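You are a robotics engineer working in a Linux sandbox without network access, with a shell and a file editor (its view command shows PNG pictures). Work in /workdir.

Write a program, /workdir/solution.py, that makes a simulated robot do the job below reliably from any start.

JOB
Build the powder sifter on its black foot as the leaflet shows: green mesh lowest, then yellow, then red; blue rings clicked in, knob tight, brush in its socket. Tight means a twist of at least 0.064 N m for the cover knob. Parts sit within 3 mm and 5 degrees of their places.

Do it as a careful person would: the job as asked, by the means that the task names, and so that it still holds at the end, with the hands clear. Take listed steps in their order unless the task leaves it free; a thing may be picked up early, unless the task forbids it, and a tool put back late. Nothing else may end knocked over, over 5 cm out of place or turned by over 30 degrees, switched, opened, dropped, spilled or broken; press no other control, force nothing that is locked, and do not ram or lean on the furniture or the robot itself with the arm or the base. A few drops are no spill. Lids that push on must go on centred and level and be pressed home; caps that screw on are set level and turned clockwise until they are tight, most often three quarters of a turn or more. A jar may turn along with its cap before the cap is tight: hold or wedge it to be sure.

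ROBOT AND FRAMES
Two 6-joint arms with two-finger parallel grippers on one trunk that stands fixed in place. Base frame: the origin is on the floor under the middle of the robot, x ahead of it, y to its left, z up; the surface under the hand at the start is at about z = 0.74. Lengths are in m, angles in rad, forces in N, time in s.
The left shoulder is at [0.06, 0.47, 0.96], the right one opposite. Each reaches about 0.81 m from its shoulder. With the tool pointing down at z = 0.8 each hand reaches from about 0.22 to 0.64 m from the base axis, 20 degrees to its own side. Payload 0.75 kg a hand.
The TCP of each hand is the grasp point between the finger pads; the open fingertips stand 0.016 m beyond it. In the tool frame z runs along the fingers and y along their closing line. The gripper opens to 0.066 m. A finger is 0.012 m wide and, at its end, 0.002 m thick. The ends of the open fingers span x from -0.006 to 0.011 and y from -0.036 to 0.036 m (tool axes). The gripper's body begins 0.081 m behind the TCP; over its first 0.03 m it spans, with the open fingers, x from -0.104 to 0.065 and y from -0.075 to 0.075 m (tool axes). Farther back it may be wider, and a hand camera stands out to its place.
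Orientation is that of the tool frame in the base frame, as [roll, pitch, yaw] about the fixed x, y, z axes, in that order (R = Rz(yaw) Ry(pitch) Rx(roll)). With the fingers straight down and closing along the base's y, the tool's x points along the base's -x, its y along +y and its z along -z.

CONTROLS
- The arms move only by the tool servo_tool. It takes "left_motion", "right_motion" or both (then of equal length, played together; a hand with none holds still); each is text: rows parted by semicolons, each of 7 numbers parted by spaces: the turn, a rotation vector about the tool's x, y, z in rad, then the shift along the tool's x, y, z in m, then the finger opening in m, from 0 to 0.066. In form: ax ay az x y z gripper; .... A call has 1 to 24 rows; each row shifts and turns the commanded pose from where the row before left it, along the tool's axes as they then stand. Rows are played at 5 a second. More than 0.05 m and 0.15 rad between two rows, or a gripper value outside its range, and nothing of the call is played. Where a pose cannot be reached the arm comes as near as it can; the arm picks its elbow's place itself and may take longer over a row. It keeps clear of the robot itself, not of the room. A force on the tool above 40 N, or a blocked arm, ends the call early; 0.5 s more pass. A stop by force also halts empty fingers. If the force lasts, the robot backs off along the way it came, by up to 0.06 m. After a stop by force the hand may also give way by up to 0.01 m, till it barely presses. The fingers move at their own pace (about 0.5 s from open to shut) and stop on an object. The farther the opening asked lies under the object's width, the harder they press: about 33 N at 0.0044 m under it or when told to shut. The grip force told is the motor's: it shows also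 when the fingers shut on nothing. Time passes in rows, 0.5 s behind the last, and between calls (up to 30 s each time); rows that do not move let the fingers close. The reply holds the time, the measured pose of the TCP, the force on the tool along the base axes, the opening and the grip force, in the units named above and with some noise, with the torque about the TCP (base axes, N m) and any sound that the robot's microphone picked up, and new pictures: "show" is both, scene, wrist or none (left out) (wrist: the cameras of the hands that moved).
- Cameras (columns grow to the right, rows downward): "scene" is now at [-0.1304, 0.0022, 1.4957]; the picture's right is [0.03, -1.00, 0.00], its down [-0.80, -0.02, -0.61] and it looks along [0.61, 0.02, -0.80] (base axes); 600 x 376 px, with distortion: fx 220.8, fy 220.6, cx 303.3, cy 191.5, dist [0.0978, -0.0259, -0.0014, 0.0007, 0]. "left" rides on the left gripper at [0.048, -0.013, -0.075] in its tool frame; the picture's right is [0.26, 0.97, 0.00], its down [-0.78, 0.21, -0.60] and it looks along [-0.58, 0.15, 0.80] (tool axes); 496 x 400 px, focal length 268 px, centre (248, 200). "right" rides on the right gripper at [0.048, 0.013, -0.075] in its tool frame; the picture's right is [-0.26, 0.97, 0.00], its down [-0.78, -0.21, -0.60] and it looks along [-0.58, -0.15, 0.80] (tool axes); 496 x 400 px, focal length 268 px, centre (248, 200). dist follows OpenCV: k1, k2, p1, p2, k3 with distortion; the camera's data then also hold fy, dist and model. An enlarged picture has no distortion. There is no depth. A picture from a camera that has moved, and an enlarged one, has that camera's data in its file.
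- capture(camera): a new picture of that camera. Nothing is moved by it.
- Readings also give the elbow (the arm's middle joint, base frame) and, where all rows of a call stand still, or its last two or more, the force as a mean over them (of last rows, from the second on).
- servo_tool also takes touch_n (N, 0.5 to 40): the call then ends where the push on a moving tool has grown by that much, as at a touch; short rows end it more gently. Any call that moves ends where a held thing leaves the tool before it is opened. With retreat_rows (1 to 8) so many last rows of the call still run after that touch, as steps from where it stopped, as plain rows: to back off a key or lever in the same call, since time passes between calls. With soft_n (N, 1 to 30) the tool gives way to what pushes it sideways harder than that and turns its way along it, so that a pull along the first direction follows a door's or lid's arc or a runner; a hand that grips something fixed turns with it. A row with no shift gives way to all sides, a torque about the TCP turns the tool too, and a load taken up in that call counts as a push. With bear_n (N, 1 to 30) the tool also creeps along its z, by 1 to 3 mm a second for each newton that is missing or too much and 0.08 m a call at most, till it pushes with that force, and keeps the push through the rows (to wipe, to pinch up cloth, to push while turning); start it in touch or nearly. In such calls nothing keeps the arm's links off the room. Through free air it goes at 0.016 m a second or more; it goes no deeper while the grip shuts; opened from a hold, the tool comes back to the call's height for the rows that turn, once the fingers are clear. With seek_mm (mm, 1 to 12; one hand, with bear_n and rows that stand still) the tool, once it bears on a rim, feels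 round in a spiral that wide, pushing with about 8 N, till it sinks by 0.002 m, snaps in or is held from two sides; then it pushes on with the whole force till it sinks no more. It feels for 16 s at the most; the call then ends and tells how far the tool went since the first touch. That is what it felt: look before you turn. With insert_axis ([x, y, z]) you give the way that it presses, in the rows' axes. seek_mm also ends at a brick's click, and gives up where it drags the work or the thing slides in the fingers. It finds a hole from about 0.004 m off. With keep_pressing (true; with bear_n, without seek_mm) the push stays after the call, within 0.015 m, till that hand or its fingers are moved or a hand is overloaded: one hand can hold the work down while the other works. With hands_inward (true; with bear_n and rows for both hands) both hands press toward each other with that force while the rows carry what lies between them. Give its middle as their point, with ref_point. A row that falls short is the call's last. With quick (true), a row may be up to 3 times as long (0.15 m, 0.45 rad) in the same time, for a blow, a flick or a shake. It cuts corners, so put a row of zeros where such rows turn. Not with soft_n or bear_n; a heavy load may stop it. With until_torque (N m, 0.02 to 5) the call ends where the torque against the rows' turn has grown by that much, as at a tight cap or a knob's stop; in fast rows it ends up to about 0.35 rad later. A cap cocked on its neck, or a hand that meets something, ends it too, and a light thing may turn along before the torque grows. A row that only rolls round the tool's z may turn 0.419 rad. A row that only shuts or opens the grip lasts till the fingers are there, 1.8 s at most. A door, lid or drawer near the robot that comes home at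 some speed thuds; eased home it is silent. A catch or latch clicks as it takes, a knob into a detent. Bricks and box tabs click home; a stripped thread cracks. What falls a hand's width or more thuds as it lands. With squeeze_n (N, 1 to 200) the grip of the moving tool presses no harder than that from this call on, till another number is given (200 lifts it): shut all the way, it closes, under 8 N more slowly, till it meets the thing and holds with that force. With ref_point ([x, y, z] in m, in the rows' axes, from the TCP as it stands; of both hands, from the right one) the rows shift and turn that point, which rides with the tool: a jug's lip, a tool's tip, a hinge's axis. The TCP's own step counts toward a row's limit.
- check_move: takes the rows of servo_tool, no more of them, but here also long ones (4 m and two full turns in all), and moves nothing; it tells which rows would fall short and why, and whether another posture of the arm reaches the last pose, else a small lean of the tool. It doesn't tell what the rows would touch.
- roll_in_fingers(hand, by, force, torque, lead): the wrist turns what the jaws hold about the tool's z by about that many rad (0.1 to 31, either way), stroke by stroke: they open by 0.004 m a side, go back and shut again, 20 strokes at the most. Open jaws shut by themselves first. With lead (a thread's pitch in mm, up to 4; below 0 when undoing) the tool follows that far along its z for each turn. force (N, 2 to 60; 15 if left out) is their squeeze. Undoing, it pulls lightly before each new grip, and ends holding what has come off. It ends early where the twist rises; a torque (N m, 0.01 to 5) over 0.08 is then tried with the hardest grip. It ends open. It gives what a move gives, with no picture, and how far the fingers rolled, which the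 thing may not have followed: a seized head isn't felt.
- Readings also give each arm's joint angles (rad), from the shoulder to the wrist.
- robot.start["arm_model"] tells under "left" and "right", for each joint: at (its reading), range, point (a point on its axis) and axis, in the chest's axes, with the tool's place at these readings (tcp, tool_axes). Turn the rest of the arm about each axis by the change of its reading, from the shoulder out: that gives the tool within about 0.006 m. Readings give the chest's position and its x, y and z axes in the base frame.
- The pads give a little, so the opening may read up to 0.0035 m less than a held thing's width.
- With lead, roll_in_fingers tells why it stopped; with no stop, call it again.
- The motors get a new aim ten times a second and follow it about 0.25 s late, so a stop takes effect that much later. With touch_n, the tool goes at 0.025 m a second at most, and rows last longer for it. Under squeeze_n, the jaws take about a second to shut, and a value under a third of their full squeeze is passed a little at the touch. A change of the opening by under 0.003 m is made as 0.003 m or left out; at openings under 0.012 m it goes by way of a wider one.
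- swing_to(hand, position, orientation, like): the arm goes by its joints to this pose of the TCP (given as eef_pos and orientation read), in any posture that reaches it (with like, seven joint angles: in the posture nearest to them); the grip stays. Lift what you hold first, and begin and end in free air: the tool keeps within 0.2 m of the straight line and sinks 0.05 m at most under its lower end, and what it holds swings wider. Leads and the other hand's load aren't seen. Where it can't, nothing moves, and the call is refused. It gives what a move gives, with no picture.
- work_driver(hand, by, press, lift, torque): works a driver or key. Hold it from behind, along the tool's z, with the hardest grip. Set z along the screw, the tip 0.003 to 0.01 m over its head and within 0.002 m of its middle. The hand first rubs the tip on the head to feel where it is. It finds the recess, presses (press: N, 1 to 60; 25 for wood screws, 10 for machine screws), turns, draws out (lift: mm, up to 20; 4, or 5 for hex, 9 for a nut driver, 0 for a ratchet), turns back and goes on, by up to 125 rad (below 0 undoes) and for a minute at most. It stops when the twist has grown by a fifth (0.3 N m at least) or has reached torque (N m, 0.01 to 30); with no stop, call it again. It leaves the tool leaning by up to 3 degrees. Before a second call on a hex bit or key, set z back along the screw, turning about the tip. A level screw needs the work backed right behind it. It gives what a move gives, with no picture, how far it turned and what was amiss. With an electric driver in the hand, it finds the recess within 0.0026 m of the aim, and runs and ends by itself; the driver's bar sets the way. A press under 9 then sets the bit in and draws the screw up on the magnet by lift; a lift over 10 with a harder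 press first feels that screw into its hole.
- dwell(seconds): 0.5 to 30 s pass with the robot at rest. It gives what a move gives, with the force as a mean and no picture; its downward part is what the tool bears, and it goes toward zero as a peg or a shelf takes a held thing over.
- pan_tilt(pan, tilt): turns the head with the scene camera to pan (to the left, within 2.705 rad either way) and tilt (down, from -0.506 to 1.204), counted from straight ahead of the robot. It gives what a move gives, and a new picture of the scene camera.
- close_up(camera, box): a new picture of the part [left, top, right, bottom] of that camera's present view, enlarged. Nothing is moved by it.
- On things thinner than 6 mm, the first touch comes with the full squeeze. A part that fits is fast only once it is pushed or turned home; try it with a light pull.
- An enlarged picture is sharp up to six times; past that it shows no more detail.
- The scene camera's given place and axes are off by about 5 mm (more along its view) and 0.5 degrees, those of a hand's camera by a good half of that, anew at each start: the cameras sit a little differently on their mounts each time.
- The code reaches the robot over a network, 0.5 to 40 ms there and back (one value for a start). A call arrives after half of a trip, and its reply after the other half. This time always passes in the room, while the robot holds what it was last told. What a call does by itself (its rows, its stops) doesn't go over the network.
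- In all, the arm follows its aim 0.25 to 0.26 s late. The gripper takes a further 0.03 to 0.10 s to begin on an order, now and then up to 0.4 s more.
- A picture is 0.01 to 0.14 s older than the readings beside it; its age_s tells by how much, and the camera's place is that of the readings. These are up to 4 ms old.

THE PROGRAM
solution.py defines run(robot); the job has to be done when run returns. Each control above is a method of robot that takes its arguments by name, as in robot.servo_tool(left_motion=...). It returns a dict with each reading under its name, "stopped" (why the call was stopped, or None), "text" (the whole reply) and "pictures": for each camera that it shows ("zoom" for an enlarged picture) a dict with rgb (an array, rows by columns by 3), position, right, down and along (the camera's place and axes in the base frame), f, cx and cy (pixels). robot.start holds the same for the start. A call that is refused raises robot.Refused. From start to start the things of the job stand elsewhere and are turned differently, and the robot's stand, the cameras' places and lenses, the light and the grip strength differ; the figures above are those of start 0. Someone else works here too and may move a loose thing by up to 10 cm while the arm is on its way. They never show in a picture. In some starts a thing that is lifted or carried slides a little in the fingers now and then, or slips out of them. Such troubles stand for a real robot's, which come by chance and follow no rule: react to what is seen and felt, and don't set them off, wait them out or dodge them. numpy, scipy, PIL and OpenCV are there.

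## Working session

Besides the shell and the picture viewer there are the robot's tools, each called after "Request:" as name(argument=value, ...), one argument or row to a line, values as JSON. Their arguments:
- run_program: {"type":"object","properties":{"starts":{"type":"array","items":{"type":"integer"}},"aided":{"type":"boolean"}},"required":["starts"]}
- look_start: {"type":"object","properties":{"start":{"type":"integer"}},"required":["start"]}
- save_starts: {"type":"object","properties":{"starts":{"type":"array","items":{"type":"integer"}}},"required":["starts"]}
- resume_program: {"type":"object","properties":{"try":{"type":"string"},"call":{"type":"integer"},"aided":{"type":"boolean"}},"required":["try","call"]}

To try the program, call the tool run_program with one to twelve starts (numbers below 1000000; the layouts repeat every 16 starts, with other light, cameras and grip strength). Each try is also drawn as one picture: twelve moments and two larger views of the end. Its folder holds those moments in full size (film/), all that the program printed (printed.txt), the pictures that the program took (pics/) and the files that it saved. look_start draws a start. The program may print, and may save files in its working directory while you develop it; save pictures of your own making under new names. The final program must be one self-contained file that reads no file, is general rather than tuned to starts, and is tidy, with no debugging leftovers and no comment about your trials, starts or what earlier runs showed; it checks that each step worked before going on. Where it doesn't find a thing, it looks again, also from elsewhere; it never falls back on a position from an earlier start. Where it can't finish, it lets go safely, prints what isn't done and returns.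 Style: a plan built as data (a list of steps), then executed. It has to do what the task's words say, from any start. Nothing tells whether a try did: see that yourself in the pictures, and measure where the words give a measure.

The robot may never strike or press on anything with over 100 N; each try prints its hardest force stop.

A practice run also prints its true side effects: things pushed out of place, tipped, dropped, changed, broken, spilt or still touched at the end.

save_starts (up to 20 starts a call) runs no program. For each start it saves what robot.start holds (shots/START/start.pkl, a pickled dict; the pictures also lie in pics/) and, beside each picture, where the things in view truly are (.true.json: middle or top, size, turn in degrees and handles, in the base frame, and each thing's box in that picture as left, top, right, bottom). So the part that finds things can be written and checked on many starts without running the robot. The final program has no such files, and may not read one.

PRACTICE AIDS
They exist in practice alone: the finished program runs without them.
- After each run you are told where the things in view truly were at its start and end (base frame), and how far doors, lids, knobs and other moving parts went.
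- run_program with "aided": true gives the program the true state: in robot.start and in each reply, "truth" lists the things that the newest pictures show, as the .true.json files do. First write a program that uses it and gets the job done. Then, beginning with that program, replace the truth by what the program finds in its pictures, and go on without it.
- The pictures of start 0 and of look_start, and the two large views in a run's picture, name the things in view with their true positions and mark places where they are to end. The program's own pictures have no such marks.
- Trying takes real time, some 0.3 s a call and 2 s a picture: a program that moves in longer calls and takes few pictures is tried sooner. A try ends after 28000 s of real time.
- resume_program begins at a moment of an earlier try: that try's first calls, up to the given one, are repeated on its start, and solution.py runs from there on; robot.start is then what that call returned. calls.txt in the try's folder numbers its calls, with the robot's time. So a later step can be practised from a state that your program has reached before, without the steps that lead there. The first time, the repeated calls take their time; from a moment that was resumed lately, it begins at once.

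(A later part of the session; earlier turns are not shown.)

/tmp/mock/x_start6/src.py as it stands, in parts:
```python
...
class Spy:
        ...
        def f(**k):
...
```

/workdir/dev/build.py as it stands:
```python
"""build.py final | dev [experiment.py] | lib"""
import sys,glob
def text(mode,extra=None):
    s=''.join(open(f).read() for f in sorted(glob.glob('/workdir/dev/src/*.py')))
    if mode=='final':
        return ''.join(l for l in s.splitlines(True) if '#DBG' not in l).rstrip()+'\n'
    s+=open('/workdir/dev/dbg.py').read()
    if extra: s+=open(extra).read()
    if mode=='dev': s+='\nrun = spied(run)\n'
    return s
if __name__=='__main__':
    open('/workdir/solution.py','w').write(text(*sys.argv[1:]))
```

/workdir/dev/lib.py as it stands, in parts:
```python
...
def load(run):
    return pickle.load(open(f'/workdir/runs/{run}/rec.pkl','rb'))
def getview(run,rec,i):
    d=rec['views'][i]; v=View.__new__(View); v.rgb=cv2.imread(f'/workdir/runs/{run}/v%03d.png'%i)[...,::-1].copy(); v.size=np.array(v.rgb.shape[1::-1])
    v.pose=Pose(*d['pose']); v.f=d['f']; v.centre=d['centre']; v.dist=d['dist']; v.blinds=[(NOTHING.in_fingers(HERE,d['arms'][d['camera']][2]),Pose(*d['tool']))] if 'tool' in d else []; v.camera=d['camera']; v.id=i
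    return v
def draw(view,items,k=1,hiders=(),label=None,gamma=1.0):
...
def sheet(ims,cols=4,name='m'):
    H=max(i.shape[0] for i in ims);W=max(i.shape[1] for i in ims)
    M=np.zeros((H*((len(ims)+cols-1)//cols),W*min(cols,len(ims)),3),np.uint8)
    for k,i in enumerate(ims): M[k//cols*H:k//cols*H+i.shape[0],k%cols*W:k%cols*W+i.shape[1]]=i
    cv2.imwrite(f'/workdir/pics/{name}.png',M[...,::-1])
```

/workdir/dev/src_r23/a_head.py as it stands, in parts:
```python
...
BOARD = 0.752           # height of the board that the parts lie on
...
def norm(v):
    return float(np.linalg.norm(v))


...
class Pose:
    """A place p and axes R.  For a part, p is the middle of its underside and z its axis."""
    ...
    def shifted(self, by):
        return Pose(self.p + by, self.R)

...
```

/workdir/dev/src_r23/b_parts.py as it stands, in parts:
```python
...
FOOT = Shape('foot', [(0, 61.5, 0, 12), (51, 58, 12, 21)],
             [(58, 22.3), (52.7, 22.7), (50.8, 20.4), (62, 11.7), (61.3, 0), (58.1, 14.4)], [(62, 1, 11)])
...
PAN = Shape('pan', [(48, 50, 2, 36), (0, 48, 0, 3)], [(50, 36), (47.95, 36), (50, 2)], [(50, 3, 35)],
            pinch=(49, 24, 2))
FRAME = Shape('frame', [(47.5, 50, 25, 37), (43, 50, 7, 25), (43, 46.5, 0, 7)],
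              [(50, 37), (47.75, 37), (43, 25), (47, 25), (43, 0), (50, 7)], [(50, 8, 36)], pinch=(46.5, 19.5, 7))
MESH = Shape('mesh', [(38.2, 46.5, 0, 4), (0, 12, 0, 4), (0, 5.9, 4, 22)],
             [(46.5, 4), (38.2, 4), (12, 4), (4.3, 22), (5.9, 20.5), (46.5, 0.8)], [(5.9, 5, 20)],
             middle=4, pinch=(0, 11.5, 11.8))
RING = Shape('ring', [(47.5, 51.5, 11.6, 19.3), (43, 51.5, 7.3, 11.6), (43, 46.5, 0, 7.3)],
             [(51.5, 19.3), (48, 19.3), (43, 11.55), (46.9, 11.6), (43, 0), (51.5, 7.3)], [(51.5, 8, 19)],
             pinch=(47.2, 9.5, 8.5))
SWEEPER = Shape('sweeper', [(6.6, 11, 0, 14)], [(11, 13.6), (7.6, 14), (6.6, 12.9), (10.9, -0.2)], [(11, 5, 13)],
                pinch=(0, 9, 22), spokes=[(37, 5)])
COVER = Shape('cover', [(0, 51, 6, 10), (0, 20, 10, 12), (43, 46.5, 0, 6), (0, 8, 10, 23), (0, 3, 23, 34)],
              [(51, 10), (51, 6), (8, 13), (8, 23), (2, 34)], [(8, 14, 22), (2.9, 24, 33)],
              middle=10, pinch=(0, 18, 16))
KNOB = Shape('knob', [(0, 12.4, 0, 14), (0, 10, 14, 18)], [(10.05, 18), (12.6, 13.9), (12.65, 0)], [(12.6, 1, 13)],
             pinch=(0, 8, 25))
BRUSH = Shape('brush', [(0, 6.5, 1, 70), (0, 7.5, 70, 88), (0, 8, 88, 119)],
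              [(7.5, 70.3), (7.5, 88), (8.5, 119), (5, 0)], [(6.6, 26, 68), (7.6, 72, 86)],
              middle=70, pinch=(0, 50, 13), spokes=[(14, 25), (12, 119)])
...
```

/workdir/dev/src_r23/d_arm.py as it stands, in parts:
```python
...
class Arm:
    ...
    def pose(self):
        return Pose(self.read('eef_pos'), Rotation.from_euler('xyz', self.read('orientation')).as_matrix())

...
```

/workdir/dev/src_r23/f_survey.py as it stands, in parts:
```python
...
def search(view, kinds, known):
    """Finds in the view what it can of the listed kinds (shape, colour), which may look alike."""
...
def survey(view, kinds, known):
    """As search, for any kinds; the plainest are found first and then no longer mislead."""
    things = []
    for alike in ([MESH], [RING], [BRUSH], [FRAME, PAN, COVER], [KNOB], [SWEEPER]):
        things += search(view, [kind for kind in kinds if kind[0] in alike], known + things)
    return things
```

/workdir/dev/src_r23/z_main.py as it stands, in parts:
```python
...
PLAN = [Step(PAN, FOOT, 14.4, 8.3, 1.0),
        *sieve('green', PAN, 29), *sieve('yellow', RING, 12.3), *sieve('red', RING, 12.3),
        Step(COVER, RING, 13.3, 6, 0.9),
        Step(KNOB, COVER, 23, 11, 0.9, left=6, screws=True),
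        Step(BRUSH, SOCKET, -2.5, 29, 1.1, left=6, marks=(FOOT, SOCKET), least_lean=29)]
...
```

```bash
cd /workdir/dev; cat > t41.py <<'E'
from lib import *
run=sys.argv[1]; a,b=map(int,sys.argv[2:4]); rec=load(run)
for r in rec['arm']:
    if a<=r['call']<=b: print(r['call'],r['side'],r['kind'],'aim',(r['aim'][0]*1e3).round(1),'pose',(r['pose'][0]*1e3).round(1),'qa',r['qa'].round(3) if r['qa'] is not None else None,'q',r['q'].round(3),r['force'],r['stopped'])
for i,c in enumerate(rec['calls']):
    if a<=i+1<=b and c[0]=='servo_tool':
        k=[x for x in c[1] if 'motion' in x][0]; print(i+1,len(c[1][k].split(';')),'rows')
E
python t41.py 023_start405 1030 1042; python t41.py 023_start412 1012 1024; grep -e '^\[103[4-9] ' -e '^\[1040 ' ../runs/023_start405/log.txt | cut -c1-200
```

```text
1031 left servo aim [ 449.9 -107.5  869.9] pose [ 450.3 -104.8  862.4] qa [ 1.057  0.918  0.947 -0.539  0.579  0.794] q [ 1.056  0.927  0.948 -0.532  0.585  0.787] [ 0.2 -1.7  2.8] None
1034 left servo aim [ 452.  -111.4  903.8] pose [ 449.5 -105.   866.7] qa [ 1.057  0.88   0.919 -0.514  0.606  0.766] q [ 1.056  0.922  0.939 -0.511  0.6    0.761] [ 2.3 -2.4 -6.5] None
1037 left servo aim [ 451.1 -109.   905.5] pose [ 451.5 -106.1  897.7] qa [ 1.063  0.863  0.955 -0.578  0.587  0.812] q [ 1.061  0.871  0.962 -0.574  0.59   0.812] [-1.3  2.7  2.4] None
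1041 left servo aim [ 447.8 -107.2  870.5] pose [ 448.2 -104.3  862.6] qa [ 1.06   0.914  0.949 -0.529  0.587  0.786] q [ 1.058  0.922  0.956 -0.532  0.585  0.787] [ 0.9 -2.   3.9] None
1030 4 rows
1033 4 rows
1036 14 rows
1040 13 rows
1013 left servo aim [442.  -57.6 860.2] pose [443.8 -54.6 861.7] qa [ 1.008  0.743  1.33  -0.677  0.337  1.044] q [ 1.004  0.737  1.337 -0.686  0.342  1.04 ] [-0.7  1.3  8.3] None
1016 left servo aim [445.7 -62.2 903.2] pose [442.1 -54.5 870.7] qa [ 1.008  0.686  1.298 -0.6    0.382  0.962] q [ 1.005  0.721  1.326 -0.616  0.372  0.981] [ 1.8 -0.8 -7.3] None
1019 left servo aim [447.1 -59.6 910.7] pose [445.9 -58.5 904.7] qa [ 1.006  0.669  1.309 -0.625  0.38   0.978] q [ 1.005  0.674  1.318 -0.628  0.377  0.988] [ 0.9 -1.1  2.9] None
1023 left servo aim [442.4 -60.4 880.1] pose [442.6 -57.  872.6] qa [ 1.006  0.718  1.3   -0.555  0.38   0.923] q [ 1.004  0.724  1.307 -0.562  0.38   0.932] [-1.1  1.6  2.2] None
1012 5 rows
1015 14 rows
1019 13 rows
1022 14 rows
[1035 1311s]    fit#858 v340 brush p [-0.0002 -0.0007 -0.0022] d [-0.2 -0.7 -2.2] ax [0.5 0.7] sc 0.54 n 72 err 0.46 0.55
[1035 1311s]    fit#859 v340 foot p [ 0.5406 -0.1069  0.7536] d [ 0.1  0.1 -1.6] ax [ 0.1 -0. ] sc 0.62 n 176 err 0.51 0.48
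[1035 1311s]    fit#860 v340 socket p [ 0.452  -0.1057  0.7683] d [-0.5  0.1  0.2] ax [-0.  0.] sc 0.68 n 69 err 0.97 0.14
[1035 1311s]    fit#861 v340 socket p [ 0.4519 -0.1057  0.7683] d [-9.5 -9.7 -3.4] ax [0. 0.] sc 0.67 n 69 err 0.97 0.14
[1035 1311s]    fit#862 v340 socket p [ 0.4519 -0.1021  0.7688] d [ 2.  -7.8  8.9] ax [0. 0.] sc 0.29 n 73 err 1.69 0.14
[1036 1311s]    fit#863 v341 brush p [ 0.4526 -0.1087  0.8044] d [ 1.6 -0.6 -0. ] ax [-0.   0.3] sc 0.65 n 93 err 0.97 0.48
[1036 1311s]    fit#864 v341 brush p [ 0.4526 -0.1088  0.8045] d [ 0.9 -2.4 -3.7] ax [-0.   0.3] sc 0.65 n 93 err 0.98 0.48
[1036 1311s]    fit#865 v341 brush p [ 0.4525 -0.1088  0.8044] d [2.1 1.8 4.7] ax [0.  0.3] sc 0.64 n 93 err 0.98 0.50
[1036 1311s]    twofold [1.0572 0.5271 1.7264] [-1.6579 -0.009 ]
[1036 1311s]    gap [  0.8184   1.7792 -37.1257] tilt [1.6492 0.2839] [ 2.3 -2.4 -6.5] w 12.6
[1038 1315s]    fit#866 v342 brush p [ 0.0026 -0.     -0.002 ] d [ 2.6 -0.  -2. ] ax [-0.7  0. ] sc 0.52 n 64 err 0.40 0.49
[1038 1315s]    fit#867 v342 foot p [ 0.5388 -0.1072  0.7538] d [ 0.4 -0.   1.7] ax [0.3 0.2] sc 0.68 n 75 err 0.61 1.29
[1038 1315s]    no sight see_twofold the socket is out of sight
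[1039 1315s]    fit#868 v343 brush p [ 0.0026 -0.     -0.002 ] d [ 2.6 -0.  -2. ] ax [-0.7  0. ] sc 0.51 n 65 err 0.41 0.50
[1039 1315s]    fit#869 v343 foot p [ 0.5533 -0.115   0.7558] d [ 8.4 -7.  -4.6] ax [0.4 3.4] sc 0.30 n 61 err 1.81 2.78
[1039 1315s]    fit#870 v343 foot p [ 0.5387 -0.1059  0.7521] d [ 0.5 -1.2  1.1] ax [ 0.1 -0.1] sc 0.67 n 85 err 0.60 1.44
[1039 1315s]    fit#871 v343 foot p [ 0.5387 -0.1059  0.7521] d [ -0.8 -10.1   2.2] ax [ 0.2 -0.1] sc 0.67 n 85 err 0.60 1.44
[1039 1315s]    fit#872 v343 socket p [ 0.4684 -0.1148  0.7863] d [ 0.8 -0.3  3.2] ax [-0. -0.] sc 0.16 n 74 err 2.22 0.14
[1039 1315s]    fit#873 v343 socket p [ 0.4721 -0.1108  0.7858] d [ 1.7 -3.9  3.4] ax [-0.  0.] sc 0.17 n 87 err 2.19 0.14
[1039 1315s]    fit#874 v343 socket p [ 0.4622 -0.1339  0.7896] d [ 1.8 -4.   6. ] ax [ 0. -0.] sc 0.17 n 90 err 3.96 0.14
[1039 1315s]    no sight see_twofold the socket is not seen in its place
[1040 1315s]    fit#875 v344 brush p [ 0.4585 -0.1103  0.8352] d [ 0.4  0.8 -0.1] ax [-2.9  1.8] sc 0.64 n 98 err 0.76 0.46
[1040 1315s]    gap [ -5.8054   3.2589 -68.7306] tilt [-2.885   1.7591] [-1.3  2.7  2.4] w 12.6
```

```bash
cd /workdir; grep -v -e ' option ' runs/023_start415/log.txt | awk '/STEP cover/{f=1} /STEP knob/{f=0} f' | grep -v -e 'fit#.* scene' | cut -c1-170 | awk 'NR<=6 || !/fit#/ || /cover/' | head -70
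```

```text
[574 679s] STEP cover
[585 683s]    fit#526 v237 brush p [0.5948 0.3621 0.7532] d [6.3 3.6 1.2] ax [ 0. -0.] sc 0.63 n 54 err 6.11 0.58
[585 683s]    fit#527 v237 brush p [0.6002 0.3649 0.7483] d [-10.8  -8.6  -3.7] ax [ 0. -0.] sc 0.63 n 54 err 6.10 0.58
[585 683s]    fit#528 v237 brush p [0.5644 0.3447 0.7519] d [ 1.4 -4.8 -0.1] ax [-0.   0.2] sc 0.24 n 54 err 6.54 0.66
[585 683s]    fit#529 v237 cover p [0.6504 0.2811 0.7523] d [6.4 2.1 0.3] ax [2.1 0.9] sc 0.32 n 153 err 5.58 0.90
[585 683s]    fit#530 v237 cover p [0.3566 0.3763 0.7524] d [-3.9  4.3  0.4] ax [10.1  1.6] sc 0.14 n 175 err 4.93 1.15
[585 683s]    fit#531 v237 cover p [ 0.3673 -0.4097  0.7511] d [ 0.8  7.3 -0.9] ax [ 5.4 -3.7] sc 0.17 n 172 err 4.88 1.00
[587 685s]    fit#538 v238 cover p [0.6418 0.3033 0.7505] d [-6.7  0.3 -1.5] ax [10.1 -4.7] sc 0.36 n 85 err 5.61 2.68
[587 685s]    fit#539 v238 cover p [0.5144 0.0361 0.7544] d [-0.6 -8.9  2.4] ax [-3.9  1.3] sc 0.60 n 28 err 7.94 5.99
[587 685s] choice 5.49681957564251
[587 685s] plan left lean 46 [0.5144 0.0361 0.7544] True
[590 690s]    fit#540 v239 cover p [0.5113 0.0151 0.7651] d [  4.7 -10.3  -0.4] ax [-4.4  0.1] sc 0.25 n 239 err 0.54 0.36
[590 690s]    fit#541 v239 cover p [0.4983 0.0165 0.7867] d [-4.   2.5  6.9] ax [4.3 8.7] sc 0.24 n 218 err 0.75 0.41
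[590 690s]    fit#542 v239 cover p [0.5122 0.0186 0.7777] d [ 2.1  1.8 -2.7] ax [-4.6 -1.8] sc 0.27 n 215 err 0.74 0.32
[590 690s] SETBACK the cover is not where it was
[600 693s]    fit#546 v248 cover p [0.6499 0.2814 0.7522] d [7.4 0.9 0.2] ax [2.1 0.8] sc 0.32 n 153 err 5.50 0.90
[600 693s]    fit#547 v248 cover p [0.3586 0.3626 0.751 ] d [-0.4 -9.4 -1. ] ax [ 1.1 -5.1] sc 0.16 n 172 err 4.98 1.24
[600 693s]    fit#548 v248 cover p [ 0.3694 -0.4104  0.7514] d [ 2.9  5.1 -0.6] ax [ 1.8 -6.6] sc 0.15 n 173 err 4.80 1.20
[602 695s]    fit#555 v249 cover p [0.6433 0.3033 0.75  ] d [-3.7  3.3 -2. ] ax [ 9.2 -5.6] sc 0.37 n 84 err 5.77 2.68
[602 695s]    fit#556 v249 cover p [0.5136 0.0362 0.7545] d [ 0.1 -8.8  2.5] ax [-4.1  0.7] sc 0.60 n 25 err 8.12 6.42
[602 695s]    fit#557 v249 cover p [0.615  0.4942 0.7503] d [-3.5 -2.3 -1.7] ax [0.9 0.2] sc 0.15 n 108 err 5.11 3.29
[602 695s] choice inf
[602 695s] SETBACK there is no way to take the cover
[612 697s]    fit#561 v258 cover p [0.6512 0.2817 0.7513] d [ 7.2  2.7 -0.7] ax [1.8 1.2] sc 0.31 n 153 err 5.74 0.91
[612 697s]    fit#562 v258 cover p [0.3553 0.3743 0.7518] d [-3.7  2.3 -0.2] ax [11.9 -1. ] sc 0.16 n 174 err 4.93 1.05
[612 697s]    fit#563 v258 cover p [ 0.3608 -0.4062  0.7508] d [-5.7  9.3 -1.2] ax [11.9  4.7] sc 0.17 n 173 err 5.18 1.02
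[614 699s]    fit#570 v259 cover p [0.6434 0.3034 0.7504] d [-5.1  1.9 -1.6] ax [ 9.3 -4.6] sc 0.38 n 83 err 5.78 3.03
[614 699s]    fit#571 v259 cover p [0.5151 0.0359 0.7542] d [-1.4 -9.1  2.2] ax [-3.8  1.3] sc 0.62 n 25 err 8.08 6.37
[614 699s] choice 6.206047841775415
[614 699s] plan left lean 46 [0.5151 0.0359 0.7542] True
[616 702s]    fit#572 v260 cover p [0.5099 0.0205 0.7663] d [ 2.2 -4.2  0. ] ax [-2.3 -3.9] sc 0.27 n 242 err 0.55 0.34
[616 702s]    fit#573 v260 cover p [0.4989 0.0153 0.7869] d [-3.1  2.1  7. ] ax [3.3 8.8] sc 0.25 n 217 err 0.63 0.41
[616 702s]    fit#574 v260 cover p [0.5123 0.0179 0.7781] d [2.7 0.1 0.5] ax [-4.7 -1.7] sc 0.27 n 213 err 0.74 0.34
[616 702s] SETBACK the cover is not where it was
[626 705s]    fit#578 v269 cover p [0.6508 0.2812 0.752 ] d [6.8 2.2 0. ] ax [1.9 1.1] sc 0.32 n 153 err 5.59 0.89
[626 705s]    fit#579 v269 cover p [0.3588 0.3694 0.7518] d [-1.7 -2.6 -0.2] ax [ 4.5 -1.7] sc 0.14 n 175 err 5.21 1.20
[626 705s]    fit#580 v269 cover p [ 0.3702 -0.4101  0.7522] d [3.7 6.9 0.2] ax [ 0.7 -6.1] sc 0.16 n 173 err 5.12 1.12
[628 707s]    fit#587 v270 cover p [0.6538 0.3015 0.7526] d [ 6.8 -0.   0.6] ax [-2.5 -3.7] sc 0.40 n 83 err 5.50 2.26
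[628 707s]    fit#588 v270 cover p [0.5145 0.0363 0.7544] d [-0.5 -8.7  2.4] ax [-4.2  0.8] sc 0.62 n 25 err 8.12 6.38
[628 707s]    fit#589 v270 cover p [0.6242 0.4943 0.7533] d [ 4.2 -2.2  1.3] ax [-4.3 -2.4] sc 0.16 n 101 err 4.95 4.60
[628 707s] choice 2.1217416070852915
[628 707s] plan left lean 41 [0.6538 0.3015 0.7526] True
[630 710s]    fit#590 v271 cover p [0.6622 0.2944 0.7635] d [-3.4 -3.6  5.3] ax [-2.2 -3.1] sc 0.44 n 243 err 0.33 0.25
[630 710s]    fit#591 v271 cover p [0.6301 0.3327 0.7654] d [-9.1  1.2 -4.5] ax [ 0.6 -4.1] sc 0.13 n 191 err 0.69 0.52
[630 710s]    fit#592 v271 cover p [0.6303 0.3218 0.7499] d [-0.1  4.5 -0.1] ax [-6.2 -1.1] sc 0.14 n 248 err 0.59 0.46
[633 714s]    fit#593 v272 cover p [0.6586 0.2894 0.7594] d [-2.4 -2.7 -1. ] ax [-2.  -3.3] sc 0.46 n 158 err 0.31 0.23
[633 714s]    fit#594 v272 cover p [0.6611 0.2958 0.7569] d [  2.9  -7.1 -10.5] ax [-3.2 -0.7] sc 0.34 n 157 err 0.55 0.33
[633 714s]    miss [-6.176  -0.7966 -9.3148] q [ 0.504  0.923  1.072 -0.885  0.944  1.55 ]
[635 717s]    fit#595 v273 cover p [0.6583 0.2885 0.7595] d [-1.1 -0.1 -0. ] ax [-2.1 -3.2] sc 0.44 n 166 err 0.27 0.23
[635 717s]    fit#596 v273 cover p [0.6583 0.2885 0.7595] d [ 8.1 -3.9  6. ] ax [-2.1 -3.2] sc 0.44 n 166 err 0.27 0.23
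[635 717s]    miss [ 0.557  -1.2272 -1.2059] q [ 0.511  0.925  1.091 -0.883  0.951  1.562]
[637 719s]    fit#597 v274 cover p [0.6574 0.2867 0.7592] d [-0.7 -1.3  0.7] ax [-1.9 -3.1] sc 0.45 n 185 err 0.13 0.19
[638 720s]    at grasp [-1.3433  3.3875 -0.7477] [-12.5   7.7   5.9]
[639 721s]    width 0.0146
[647 729s]    fit#602 v277 cover p [ 0.5295 -0.0248  0.9654] d [-1.9 -5.2  3.1] ax [3.  2.5] sc 0.45 n 212 err 0.51 0.20
[647 729s]    fit#603 v277 cover p [ 0.5305 -0.0187  0.9614] d [-7.5  6.7  4. ] ax [1.9 0.2] sc 0.33 n 211 err 0.97 0.30
[647 729s]    fit#604 v277 cover p [ 0.5639 -0.0259  0.9931] d [ 5.3 -6.   8.3] ax [ 0.6 -3.9] sc 0.17 n 194 err 1.09 0.40
[647 729s]    gap [  7.796    6.154  -43.0291] tilt [3.0403 2.522 ] [-12.7  12.4  -4.4] w 14.8
[649 732s]    fit#605 v278 cover p [ 0.5396 -0.0194  0.9444] d [ 0.2  1.2 -1.6] ax [-0.4  0.8] sc 0.46 n 221 err 0.34 0.15
[649 732s]    gap [ -2.328    0.7238 -22.0221] tilt [-0.3549  0.7835] [-0.7  0.4  2.3] w 14.8
[651 736s]    fit#606 v279 cover p [ 0.5373 -0.0185  0.9343] d [ 0.4  0.6 -1.3] ax [-0.1  0.2] sc 0.47 n 219 err 0.33 0.16
[651 736s]    gap [ -0.0705  -0.1306 -11.874 ] tilt [-0.1369  0.2167] [ 1.2 -1.6  3.7] w 14.8
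[653 737s]    fit#607 v280 cover p [ 0.5379 -0.018   0.9234] d [ 0.4  0.2 -0.2] ax [-0.1  0.2] sc 0.53 n 217 err 0.34 0.16
[653 737s]    gap [-0.6688 -0.6135 -1.0213] tilt [-0.1282  0.2267] [ 2.  -1.8  2.6] w 14.8
[657 742s]    fit#608 v281 cover p [ 0.5377 -0.0182  0.9226] d [0.5 0.5 0.2] ax [ 0.  -0.1] sc 0.49 n 272 err 0.37 0.14
[657 742s]    fit#609 v281 cover p [ 0.5377 -0.0182  0.9226] d [2.5 4.9 7.4] ax [ 0.  -0.1] sc 0.49 n 272 err 0.37 0.14
[657 742s] SEATED cover [0.4684 0.4796 0.1579] [ 0.0004 -0.097 ] 0.49138575525446365
```

```bash
cd /workdir; grep -v -e ' option ' -e 'fit#' runs/023_start410/log.txt | awk '/^\[27[0-9] /{f=1} /^\[39[0-9] /{f=0} f' | cut -c1-170 | head -60
```

```text
[275 323s]    gap [ -3.6862   5.6123 -48.6471] tilt [-2.0974  2.2089] [-10.  -11.   -1.1] w 10.2
[277 327s]    gap [  0.1859  -1.6866 -26.9183] tilt [-0.2432 -0.7299] [0.4 0.1 3.1] w 10.2
[279 330s]    gap [ -0.7577   0.2112 -14.206 ] tilt [ 0.0824 -0.0266] [1.7 3.3 3.6] w 10.2
[281 332s]    gap [-0.8669 -0.2688 -6.4242] tilt [-0.1327 -0.2693] [0.5 0.6 3.4] w 10.2
[283 333s]    gap [-0.9962  0.2689 -0.7565] tilt [-0.0453 -0.0946] [ 1.  -0.4  4. ] w 10.2
[287 337s] SEATED mesh [ 1.5517 -0.2309 -0.6119] [-0.067   0.0299] 0.6994176260856734
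[287 337s] STEP ring
[287 337s] choice 1.6785697234642358
[287 337s] plan right lean 41 [ 0.6008 -0.2273  0.75  ] True
[293 346s]    miss [-0.1392 -1.5085  0.1299] q [ 0.592  0.775  1.45  -0.869  0.845  1.805]
[296 348s]    at grasp [-1.9213  0.0459 -2.5514] [-3.5 -1.8  3.2]
[297 350s]    width 0.0066
[305 357s]    gap [ -4.0516   0.4565 -48.4817] tilt [-2.9688  2.5445] [-11.5 -12.4  -1.1] w 6.6
[307 360s]    gap [ -1.423    0.6408 -21.9183] tilt [-0.1025 -0.2129] [1.7 1.4 3.9] w 6.6
[309 364s]    gap [ -0.5585   0.5398 -11.1067] tilt [-0.12    0.0317] [0.5 0.3 2.8] w 6.6
[311 365s]    gap [-0.5714  0.0094 -5.3194] tilt [-0.3519 -0.0747] [2.7 3.  6.8] w 6.6
[313 366s]    gap [-1.2227 -0.4735 -5.0011] tilt [-0.7086 -0.2086] [2.8 3.1 7.9] w 6.6
[315 368s]    gap [  0.1332  -0.3382 -11.7579] tilt [0.0679 0.4441] [ 1.3  0.7 -4.8] w 6.6
[317 371s]    gap [ -2.4246  -3.5804 -44.9868] tilt [-1.5394 -1.7989] [0.9 1.1 3.4] w 6.6
[319 375s]    gap [  0.8684   0.377  -11.8443] tilt [-0.3681  0.233 ] [-0.2 -0.5  2.3] w 6.6
[321 376s]    gap [ 0.2251 -0.3895 -5.4289] tilt [-0.2852  0.0968] [-0.5 -0.7  5. ] w 6.6
[323 377s]    gap [-0.4567 -0.8274 -5.2446] tilt [-0.5371 -0.1084] [1.3 0.3 6.3] w 6.6
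[325 379s]    gap [ 1.7057  0.2501 -9.3607] tilt [0.2211 0.7419] [ 2.2  1.6 -5.7] w 6.6
[327 382s]    gap [ -2.009   -2.7069 -42.4319] tilt [-1.341  -1.6122] [ -9.6 -10.5  -0.4] w 6.6
[329 386s]    gap [ -0.682    0.1879 -13.9966] tilt [-0.3144 -0.1354] [-1.9 -2.5  2.3] w 6.6
[331 389s]    gap [  0.9036   0.2868 -11.9455] tilt [-0.2011 -0.085 ] [-1.  -1.5  2.5] w 6.6
[333 390s]    gap [-0.4348 -1.1755 -5.5368] tilt [-0.534  -0.4132] [4.6 5.3 5.3] w 6.6
[335 392s]    gap [-1.0895 -1.4155 -5.2983] tilt [-0.7785 -0.6302] [4.4 3.9 8.3] w 6.6
[337 393s]    gap [ -0.0777  -0.868  -12.6964] tilt [0.1128 0.0621] [ 2.1  1.4 -5.6] w 6.6
[339 397s]    gap [ -1.7374  -1.19   -45.3154] tilt [-1.6044 -1.7126] [-0.5 -2.   2.8] w 6.6
[341 400s]    gap [  0.848    1.8244 -10.6454] tilt [-0.3427  0.2185] [1.  0.9 3.6] w 6.6
[343 401s]    gap [ 0.2556  0.969  -5.3966] tilt [-0.3437  0.0932] [-4.6 -5.7  4.3] w 6.6
[345 402s]    gap [-0.4257  0.4764 -4.9688] tilt [-0.7263  0.1156] [-5.8 -6.2  5.7] w 6.6
[346 404s] SETBACK the ring catches on the frame
[355 414s]    gap [ -0.7308   0.9094 -40.5568] tilt [-3.3657  4.0425] [-11.3 -11.7  -2.1] w 6.6
[357 418s]    gap [ -2.9541   0.9602 -22.3595] tilt [-0.2084 -0.4939] [1.4 1.4 4.4] w 6.6
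[359 421s]    gap [ 1.1727 -0.5879 -9.2189] tilt [-0.0505  0.2971] [ 0.4 -1.5  3.1] w 6.6
[361 425s]    gap [ -0.0819   0.3287 -12.8383] tilt [0.0148 0.1067] [1.  1.1 3.5] w 6.6
[363 426s]    gap [-0.4681 -0.3154 -4.641 ] tilt [-0.1788 -0.0071] [1.3 0.3 5. ] w 6.6
[365 427s]    gap [-0.7422 -0.6869 -4.5567] tilt [-0.3628 -0.123 ] [2.2 1.7 6. ] w 6.6
[368 430s]    presser miss [ -0.4437   5.3071 -21.172 ]
[370 434s]    presser miss [ -1.5515   4.2907 -13.6087]
[372 437s]    presser miss [ 0.0688 -0.5139 -5.8851]
[374 440s]    press 4 ('right', array([559.6,  -3.5, 894.3]), array([5. , 5.3, 9.7])) ('left', array([514.3,  95.8, 906.9]), array([ 3.7, -3.6,  5.8]))
[375 442s]    press 7 ('right', array([558.3,  -4.6, 891.3]), array([-0.8, -1. ,  8.8])) ('left', array([510.5,  93.2, 903. ]), array([ 0.3, -2. ,  6.9]))
[376 443s]    press 9 ('right', array([558.3,  -4.7, 890.8]), array([ 2.1,  0.8, 10.9])) ('left', array([510.6,  93.1, 903.2]), array([ 1.2, -3.6,  8.1]))
[377 444s]    press 11 ('right', array([557.9,  -4.8, 890.6]), array([ 1.8,  1. , 13.1])) ('left', array([510.6,  93. , 903.1]), array([ 2.4, -2.8, 10.2]))
[378 446s]    TEXT servo_tool ['heard: snap']
[378 446s]    press 13 ('right', array([557.5,  -4.9, 889.8]), array([-3.2, -1.5, 14.6])) ('left', array([510.4,  93.3, 902.2]), array([ 3. , -4. , 10.4]))
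[386 455s] SEATED ring [ 0.6423 -0.4076  0.1686] [0.155  0.1054] 0.7132846648844626
[386 455s] STEP sweeper
[386 455s] choice 1.0201588625891913
[386 455s] plan left lean 30 [0.5311 0.4286 0.7512] True
```

```bash
cd /workdir/dev; cat src/f_survey.py; python - <<'E'
from lib import *
run='023_start415'; rec=load(run)
ims=[]
for i in (237,238):
    v=getview(run,rec,i); items=[(COVER,Pose(*f['pose'])) for f in rec['fits'] if f['view']==i and f['shape']=='cover']
    im=draw(v,items,k=1)
    if i==237: im=im[:, 200:1400]
    ims.append(im)
sheet(ims,1)
E
```

```text
# ------------------------------------------------------------------ survey

class Chart:
    """A view laid out on a level plane, without the leaflet and what the known things, the foot first, cover."""
    CORNER, CELL, CELLS = np.array([0.14, -0.72]), 1.5 * MM, (460, 920)
    CHANNELS = {'red': ([0], [1, 2]), 'green': ([1], [0, 2]), 'blue': ([2], [0, 1]), 'yellow': ([0, 1], [2])}

    def __init__(self, view, level, known):
        self.places = np.dstack([np.moveaxis(np.indices(self.CELLS), 0, -1) * self.CELL + self.CORNER,
                                 np.full(self.CELLS, level)])
        pixels = view.project(self.places)
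        self.rgb = sample(cv2.GaussianBlur(view.rgb.astype(np.float32), (0, 0), 0.8), pixels)
        shown = np.ones(view.rgb.shape[:2], np.float32)
        for thing in known:
            corners = view.project(around(thing.pose, 1.04 * thing.shape.radius + 2 * MM, 0, thing.shape.height))
            cv2.fillConvexPoly(shown, cv2.convexHull(np.clip(corners, -9999, 9999).astype(np.int32)), 0)
        self.free = sample(shown, pixels) * view.holds(pixels)
        if known:
            offsets = self.places - known[0].pose.p
            self.free[(offsets[..., 0] > LEAFLET[0]) & (abs(offsets[..., 1]) < 0.25)] = 0

    def mean(self, values, inner, outer, wave=np.ones_like):
        """The mean over an annulus about each cell, weighted by a function of the angle."""
        half = int(outer / self.CELL)
        x, y = (np.indices((2 * half + 1,) * 2) - half) * self.CELL
        ring = (np.hypot(x, y) >= inner) & (np.hypot(x, y) <= outer)
        kernel = ring * wave(np.arctan2(y, x)) / ring.sum()
        return cv2.filter2D(np.float32(values * self.free), -1, np.float32(kernel), borderType=cv2.BORDER_CONSTANT)

    def tinted(self, colour, inner, outer):
        strong, weak = self.CHANNELS[colour]
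        tint = (self.rgb[..., strong].min(-1) - self.rgb[..., weak].max(-1)) / (self.rgb.sum(-1) + 25)
        usual = max(np.percentile(tint[self.free > 0], 88), 0)
        return self.mean(np.clip((tint - usual - 0.05) / 0.08, 0, 1), inner, outer)

    def standing_out(self, tones, sign, inner, outer):
        """How much lighter, or with a negative sign darker, a patch is than what lies round it."""
        usual = cv2.medianBlur(np.uint8(tones), int((3 * outer + 0.03) / self.CELL) | 1)
        contrast = np.clip(3 * (sign * np.log((tones + 10) / (usual + 10.0)) - 0.15), 0, 1)
        return self.mean(contrast, inner, outer) - self.mean(contrast, 1.5 * outer, 1.5 * outer + 0.016)

    def roundness(self, inner, outer):
        across, along = (cv2.Sobel(np.sqrt(self.rgb), cv2.CV_32F, *order) for order in ((0, 1), (1, 0)))
        power = (across ** 2 + along ** 2).sum(-1)
        power += 12 * np.median(power[self.free > 0]) + 1e-6
        return (self.mean((across ** 2 - along ** 2).sum(-1) / power, inner, outer, lambda a: np.cos(2 * a))
                + self.mean(2 * (across * along).sum(-1) / power, inner, outer, lambda a: np.sin(2 * a)))

    def evidence(self, shape, colour):
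        """How much each cell looks like the middle of such a part."""
        if shape is MESH:
            return self.tinted(colour, 0.036, 0.05)
        if shape is RING:
            return self.tinted('blue', 0.04, 0.056)
        if shape is BRUSH:
            return self.tinted('red', 0, 0.018)
        if shape is SWEEPER:
            return self.standing_out(self.rgb.min(-1), 1, 0.006, 0.012) * np.maximum(self.roundness(0.004, 0.015), 0)
        if shape in (FOOT, KNOB):
            return (self.standing_out(self.rgb.max(-1), -1, 0, shape.radius)
                    * np.maximum(self.roundness(0.8 * shape.radius, shape.radius + 0.008), 0))
        return self.roundness(0.04, 0.06)

    def peaks(self, shape, colour, count):
        """The most evident places of such a part, each with its evidence."""
        if self.free.mean() < 0.01:
            return []
        evidence, places = self.evidence(shape, colour), []
        while len(places) < count and evidence.max() > 0.02:
            top = np.unravel_index(evidence.argmax(), evidence.shape)
            places.append((evidence[top], self.places[top]))
            cv2.circle(evidence, (int(top[1]), int(top[0])), int((shape.radius + 0.02) / self.CELL), 0, -1)
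        return places


def search(view, kinds, known):
    """Finds in the view what it can of the listed kinds (shape, colour), which may look alike."""
    kinds, options, things = list(kinds), [], []
    hiders = [(thing.shape, thing.pose) for thing in known]
    for shape, colour in dict.fromkeys(kinds):
        height = {BRUSH: 0.048, MESH: 0.004, COVER: 0.01}.get(shape, min(0.7 * shape.height, 0.018))
        chart = Chart(view, BOARD + height, known)
        spread = np.array([1, 1, 0.5]) * np.clip(0.25 * shape.height + 0.08 * shape.radius, 0.004, 0.01)
        tilt = (0.5 if shape in (FOOT, BRUSH) else 9) * DEG
        count = kinds.count((shape, colour)) if colour else len(kinds) + (2 if shape.radius > 0.03 else 5)
        for weight, place in chart.peaks(shape, colour, count):
            guesses = [Pose(place - height * UP)]
            if shape in (FRAME, PAN):
                guesses += likely_places(shape, guesses[0], view, 0.025, 1)
            for found in fits_from(guesses, shape, view, spread, tilt, hiders):
                log('   option', shape.name, '%.2f' % weight, place[:2], found.pose.p, '%.0f deg %.2f n %d' % (found.pose.tilt / DEG, found.score, found.count))  #DBG
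                options.append((weight * (found.score - 0.33) * found.count, Thing(shape, found.pose, colour)))
    for merit, thing in sorted(options, key=lambda option: -option[0]):
        alone = all(norm(thing.middle[:2] - other.middle[:2]) > 0.8 * (thing.shape.radius + other.shape.radius)
                    for other in things)
        if merit > 0 and alone and thing.kind in kinds:
            kinds.remove(thing.kind)
            things.append(thing)
    return things


def survey(view, kinds, known):
    """As search, for any kinds; the plainest are found first and then no longer mislead."""
    things = []
    for alike in ([MESH], [RING], [BRUSH], [FRAME, PAN, COVER], [KNOB], [SWEEPER]):
        things += search(view, [kind for kind in kinds if kind[0] in alike], known + things)
    return things
```

View /workdir/pics/m.png

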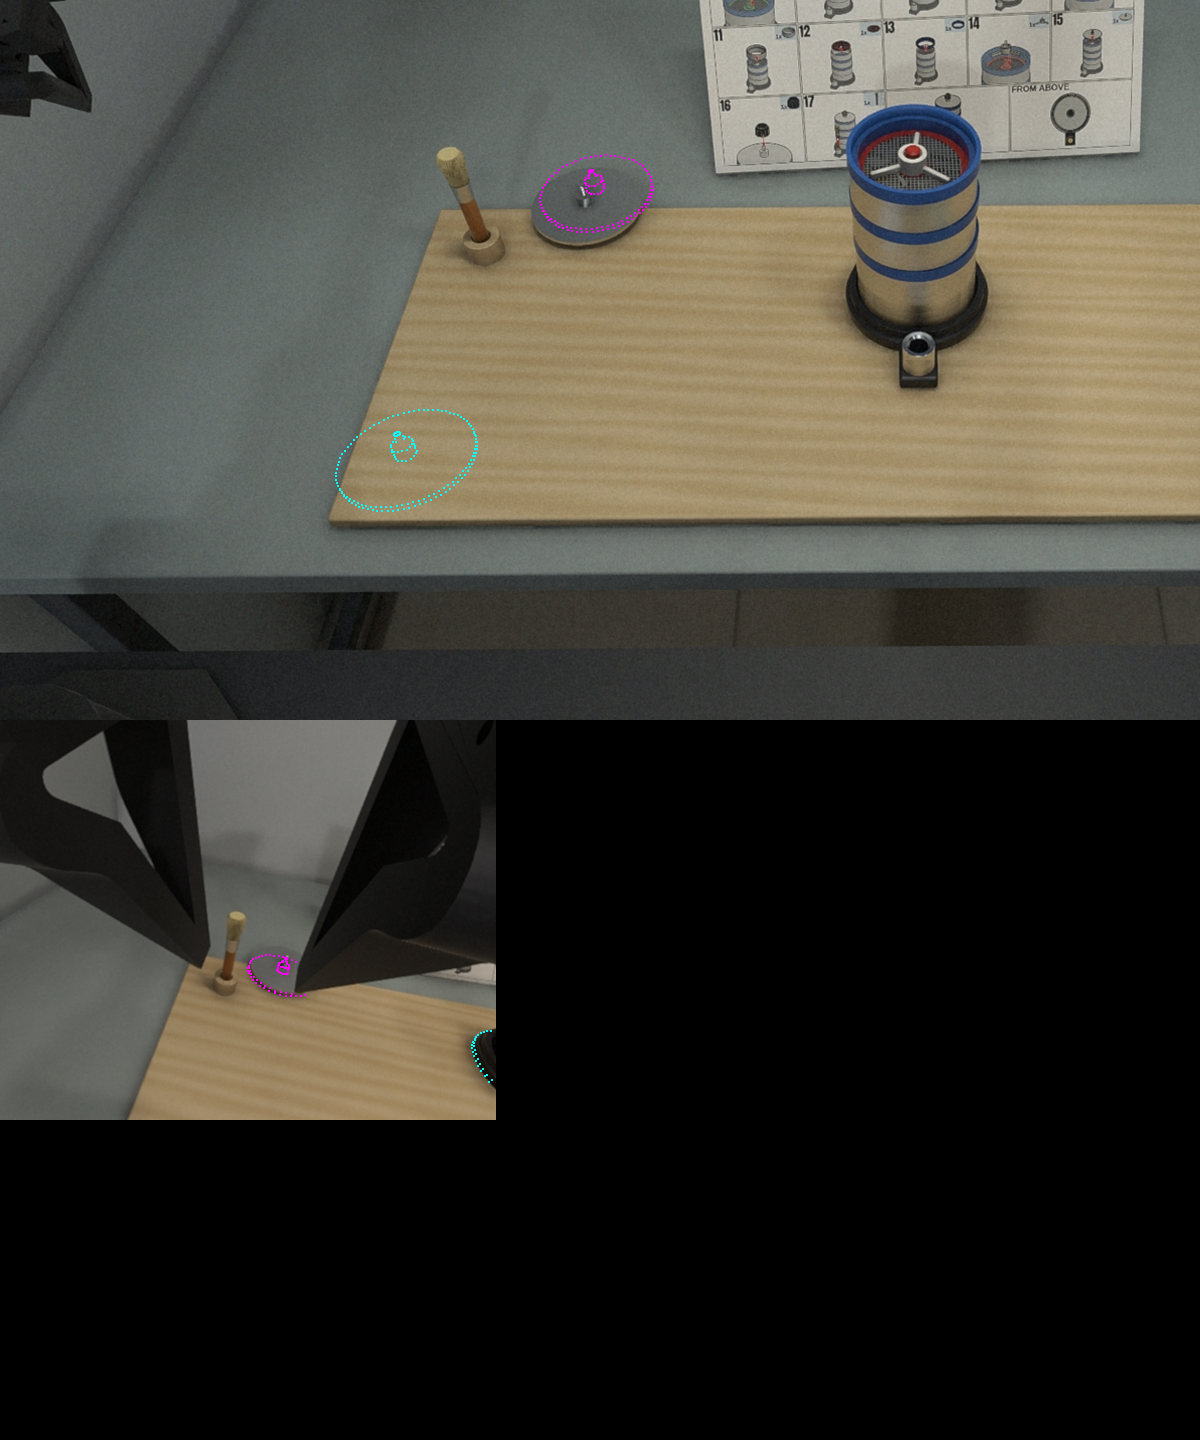

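```bash
cd /workdir/dev; cat > t42.py <<'E'
"""survey regression on first panoramas: t42.py half(0/1)"""
from lib import *
import glob
NAMES={'sifter pan':(PAN,None),'sifter frame':(FRAME,None),'green fine mesh':(MESH,'green'),'yellow medium mesh':(MESH,'yellow'),'red coarse mesh':(MESH,'red'),'lump sweeper':(SWEEPER,None),'sifter cover':(COVER,None),'sieve brush':(BRUSH,None),'blue clamp ring':(RING,None),'cover knob':(KNOB,None)}
ds=sorted(glob.glob('/workdir/runs/02[0-3]_start*'))[int(sys.argv[1])::2]
for d in ds:
    run=d.split('/')[-1]
    try: rec=load(run)
    except Exception: continue
    ids=[i for i,v in enumerate(rec['views']) if v['camera']=='scene' and v['centre'][0]>1000]
    i=ids[0]; v=getview(run,rec,i)
    truth={}
    for w in rec['views'][i-8:i]:
        for o in w['truth'] or []: truth[(o['name'],tuple(np.round(o.get('middle',o.get('top')),2)))]=np.array(o.get('middle',o.get('top')))
    if not truth: continue
    built=search(v,[(FOOT,None)],[]); foot=built[0]
    sight=foot.pose.p-v.pose.p; nearer=sight*(BOARD-foot.pose.p[2])/sight[2]
    foot.pose,v.pose=Pose(foot.pose.p+nearer),v.pose.shifted(nearer)
    things=survey(v,[s.kind for s in PLAN],built)
    errs=[]
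    for (n,_),p in truth.items():
        if n in NAMES:
            c=[t.pose.p[:2]-p[:2] for t in things if t.kind==NAMES[n]]
            errs.append((n,min(c,key=norm) if c else np.array([9,9])))
    med=np.median([e for _,e in errs],0)
    print(run,len(things),len(errs),[(n,round(norm(e-med)*1e3)) for n,e in errs if norm(e-med)>(0.02 if 'sweeper' in n else 0.01)],flush=True)
E
(python t42.py 0 > /tmp/a0.txt 2>&1 & python t42.py 1 > /tmp/a1.txt 2>&1; wait); sort /tmp/a0.txt /tmp/a1.txt > /tmp/base.txt; wc -l /tmp/base.txt; grep -v '16 16 \[\]' /tmp/base.txt
```

```text
0 /tmp/base.txt
```

```bash
cd /workdir/dev; python - <<'E'
from lib import *
rec=load('023_start415')
for i,v in enumerate(rec['views'][:12]): print(i,v['camera'],v['call'],v['centre'],[ (o['name']) for o in v['truth'] or []][:4])
print([ (c[0],len(c[2].get('truth') or [])) for c in rec['calls'][:14]])
E
```

```text
0 scene 4 [1101.   341.8] ['sifter pan', 'sifter frame', 'green fine mesh', 'lump sweeper']
1 scene 5 [1102.7  -22.6] ['sifter pan', 'sifter frame', 'green fine mesh', 'lump sweeper']
2 scene 6 [575.9 341.6] ['sifter pan', 'sifter frame', 'green fine mesh', 'lump sweeper']
3 scene 7 [575.8 -22.7] ['sifter pan', 'sifter frame', 'green fine mesh', 'lump sweeper']
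4 scene 8 [ 26.5 341.1] ['sifter pan', 'sifter frame', 'green fine mesh', 'lump sweeper']
5 scene 9 [ 26.6 -22.7] ['sifter pan', 'sifter frame', 'green fine mesh', 'lump sweeper']
6 scene 10 [-499.   341.8] ['sifter pan', 'sifter frame', 'green fine mesh', 'lump sweeper']
7 scene 11 [-500.1  -22.5] ['sifter pan', 'sifter frame', 'green fine mesh', 'lump sweeper']
8 scene 11 [1099.5  329.5] ['sifter pan', 'sifter frame', 'green fine mesh', 'lump sweeper']
9 left 12 [248.8 258.6] ['sifter pan', 'sifter frame', 'green fine mesh', 'lump sweeper']
10 right 13 [248.7 260.3] ['sifter pan', 'sifter frame', 'green fine mesh', 'lump sweeper']
11 left 15 [251.3 333.6] ['sifter pan', 'sifter frame', 'green fine mesh', 'lump sweeper']
[('swing_to', 16), ('swing_to', 16), ('pan_tilt', 16), ('close_up', 16), ('close_up', 16), ('close_up', 16), ('close_up', 16), ('close_up', 16), ('close_up', 16), ('close_up', 16), ('close_up', 16), ('close_up', 16), ('close_up', 16), ('swing_to', 16)]
```

```bash
cd /workdir/dev; sed -i "s/v\['centre'\]\[0\]>1000/tuple(v['centre'])==(1099.5,329.5)/" t42.py; time (python t42.py 0 > /tmp/a0.txt 2>&1 & python t42.py 1 > /tmp/a1.txt 2>&1; wait); sort /tmp/a0.txt /tmp/a1.txt > /tmp/base.txt; wc -l /tmp/base.txt; grep -v '16 16 \[\]' /tmp/base.txt
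```

```text
22 /tmp/base.txt
                                                      ~~~~~~~~^^^^^^^^^^^^^^^^^^^^^^^^^^^^^^^^
                                                      ~~~~~~~~^^^^^^^^^^^^^^^^^^^^^^^^^^^^^^^^
    for o in w['truth'] or []: truth[(o['name'],tuple(np.round(o.get('middle',o.get('top')),2)))]=np.array(o.get('middle',o.get('top')))
    for o in w['truth'] or []: truth[(o['name'],tuple(np.round(o.get('middle',o.get('top')),2)))]=np.array(o.get('middle',o.get('top')))
    result = getattr(arr, method)(*args, **kwds)
    result = getattr(arr, method)(*args, **kwds)
    return _wrapfunc(a, 'round', decimals=decimals, out=out)
    return _wrapfunc(a, 'round', decimals=decimals, out=out)
    return _wrapit(obj, method, *args, **kwds)
    return _wrapit(obj, method, *args, **kwds)
  File "/workdir/dev/t42.py", line 14, in <module>
  File "/workdir/dev/t42.py", line 14, in <module>
Traceback (most recent call last):
Traceback (most recent call last):
TypeError: unsupported operand type(s) for *: 'NoneType' and 'float'
TypeError: unsupported operand type(s) for *: 'NoneType' and 'float'
real	0m0.487s
user	0m0.911s
sys	0m0.048s
```

```bash
cd /workdir/dev; python - <<'E'
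from lib import *
rec=load('023_start415'); print(rec['views'][0]['truth'][:2])
E
```

```text
[{'name': 'sifter pan', 'centre': [0.376, 0.118, 0.77], 'size': [0.1, 0.1, 0.036], 'yaw': -1.0, 'tilt': 0, 'foot_top_z': [0.752, 0.788]}, {'name': 'sifter frame', 'centre': [0.354, -0.014, 0.77], 'size': [0.1, 0.1, 0.037], 'yaw': 101.0, 'tilt': 0, 'foot_top_z': [0.752, 0.789]}]
```

```bash
cd /workdir/dev; sed -i "s/o.get('middle',o.get('top'))/o['centre']/g" t42.py; time (python t42.py 0 > /tmp/a0.txt 2>&1 & python t42.py 1 > /tmp/a1.txt 2>&1; wait); sort /tmp/a0.txt /tmp/a1.txt > /tmp/base.txt; wc -l /tmp/base.txt; grep -v '16 16 \[\]' /tmp/base.txt | cut -c1-200; python - <<'E'
from lib import *
import glob
for d in sorted(glob.glob('/workdir/runs/02[23]_start*')):
    rec=load(d.split('/')[-1]); last={}
    for v in rec['views'][-6:]:
        for o in v['truth'] or []: last[(o['name'],round(o['centre'][2],2))]=o.get('tilt')
    print(d[-3:],{k[0][-6:]:t for k,t in last.items() if t},end='; ')
E
```

```text
48 /tmp/base.txt
020_start202 15 16 [('sifter cover', 12732)]
020_start205 16 16 [('sieve brush', 11)]
020_start215 15 16 [('lump sweeper', 118)]
021_start205 16 16 [('sieve brush', 11)]
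021_start215 15 16 [('lump sweeper', 117)]
023_start402 15 16 [('lump sweeper', 182)]
023_start409 16 16 [('blue clamp ring', 19)]
023_start415 15 16 [('sifter cover', 12735), ('sieve brush', 18), ('blue clamp ring', 19)]
299 {}; 300 {}; 301 {}; 302 {}; 303 {}; 305 {}; 306 {}; 307 {}; 312 {}; 313 {}; 314 {}; 320 {}; 400 {' brush': 2}; 401 {' brush': 1}; 402 {' brush': 2}; 405 {' brush': 1}; 406 {' brush': 3}; 408 {}; 409 {' brush': 2}; 410 {' brush': 1}; 411 {' brush': 1}; 412 {' brush': 2}; 414 {' brush': 1}; 415 {' brush': 2}; 
real	3m44.253s
user	7m23.069s
sys	0m1.355s
```

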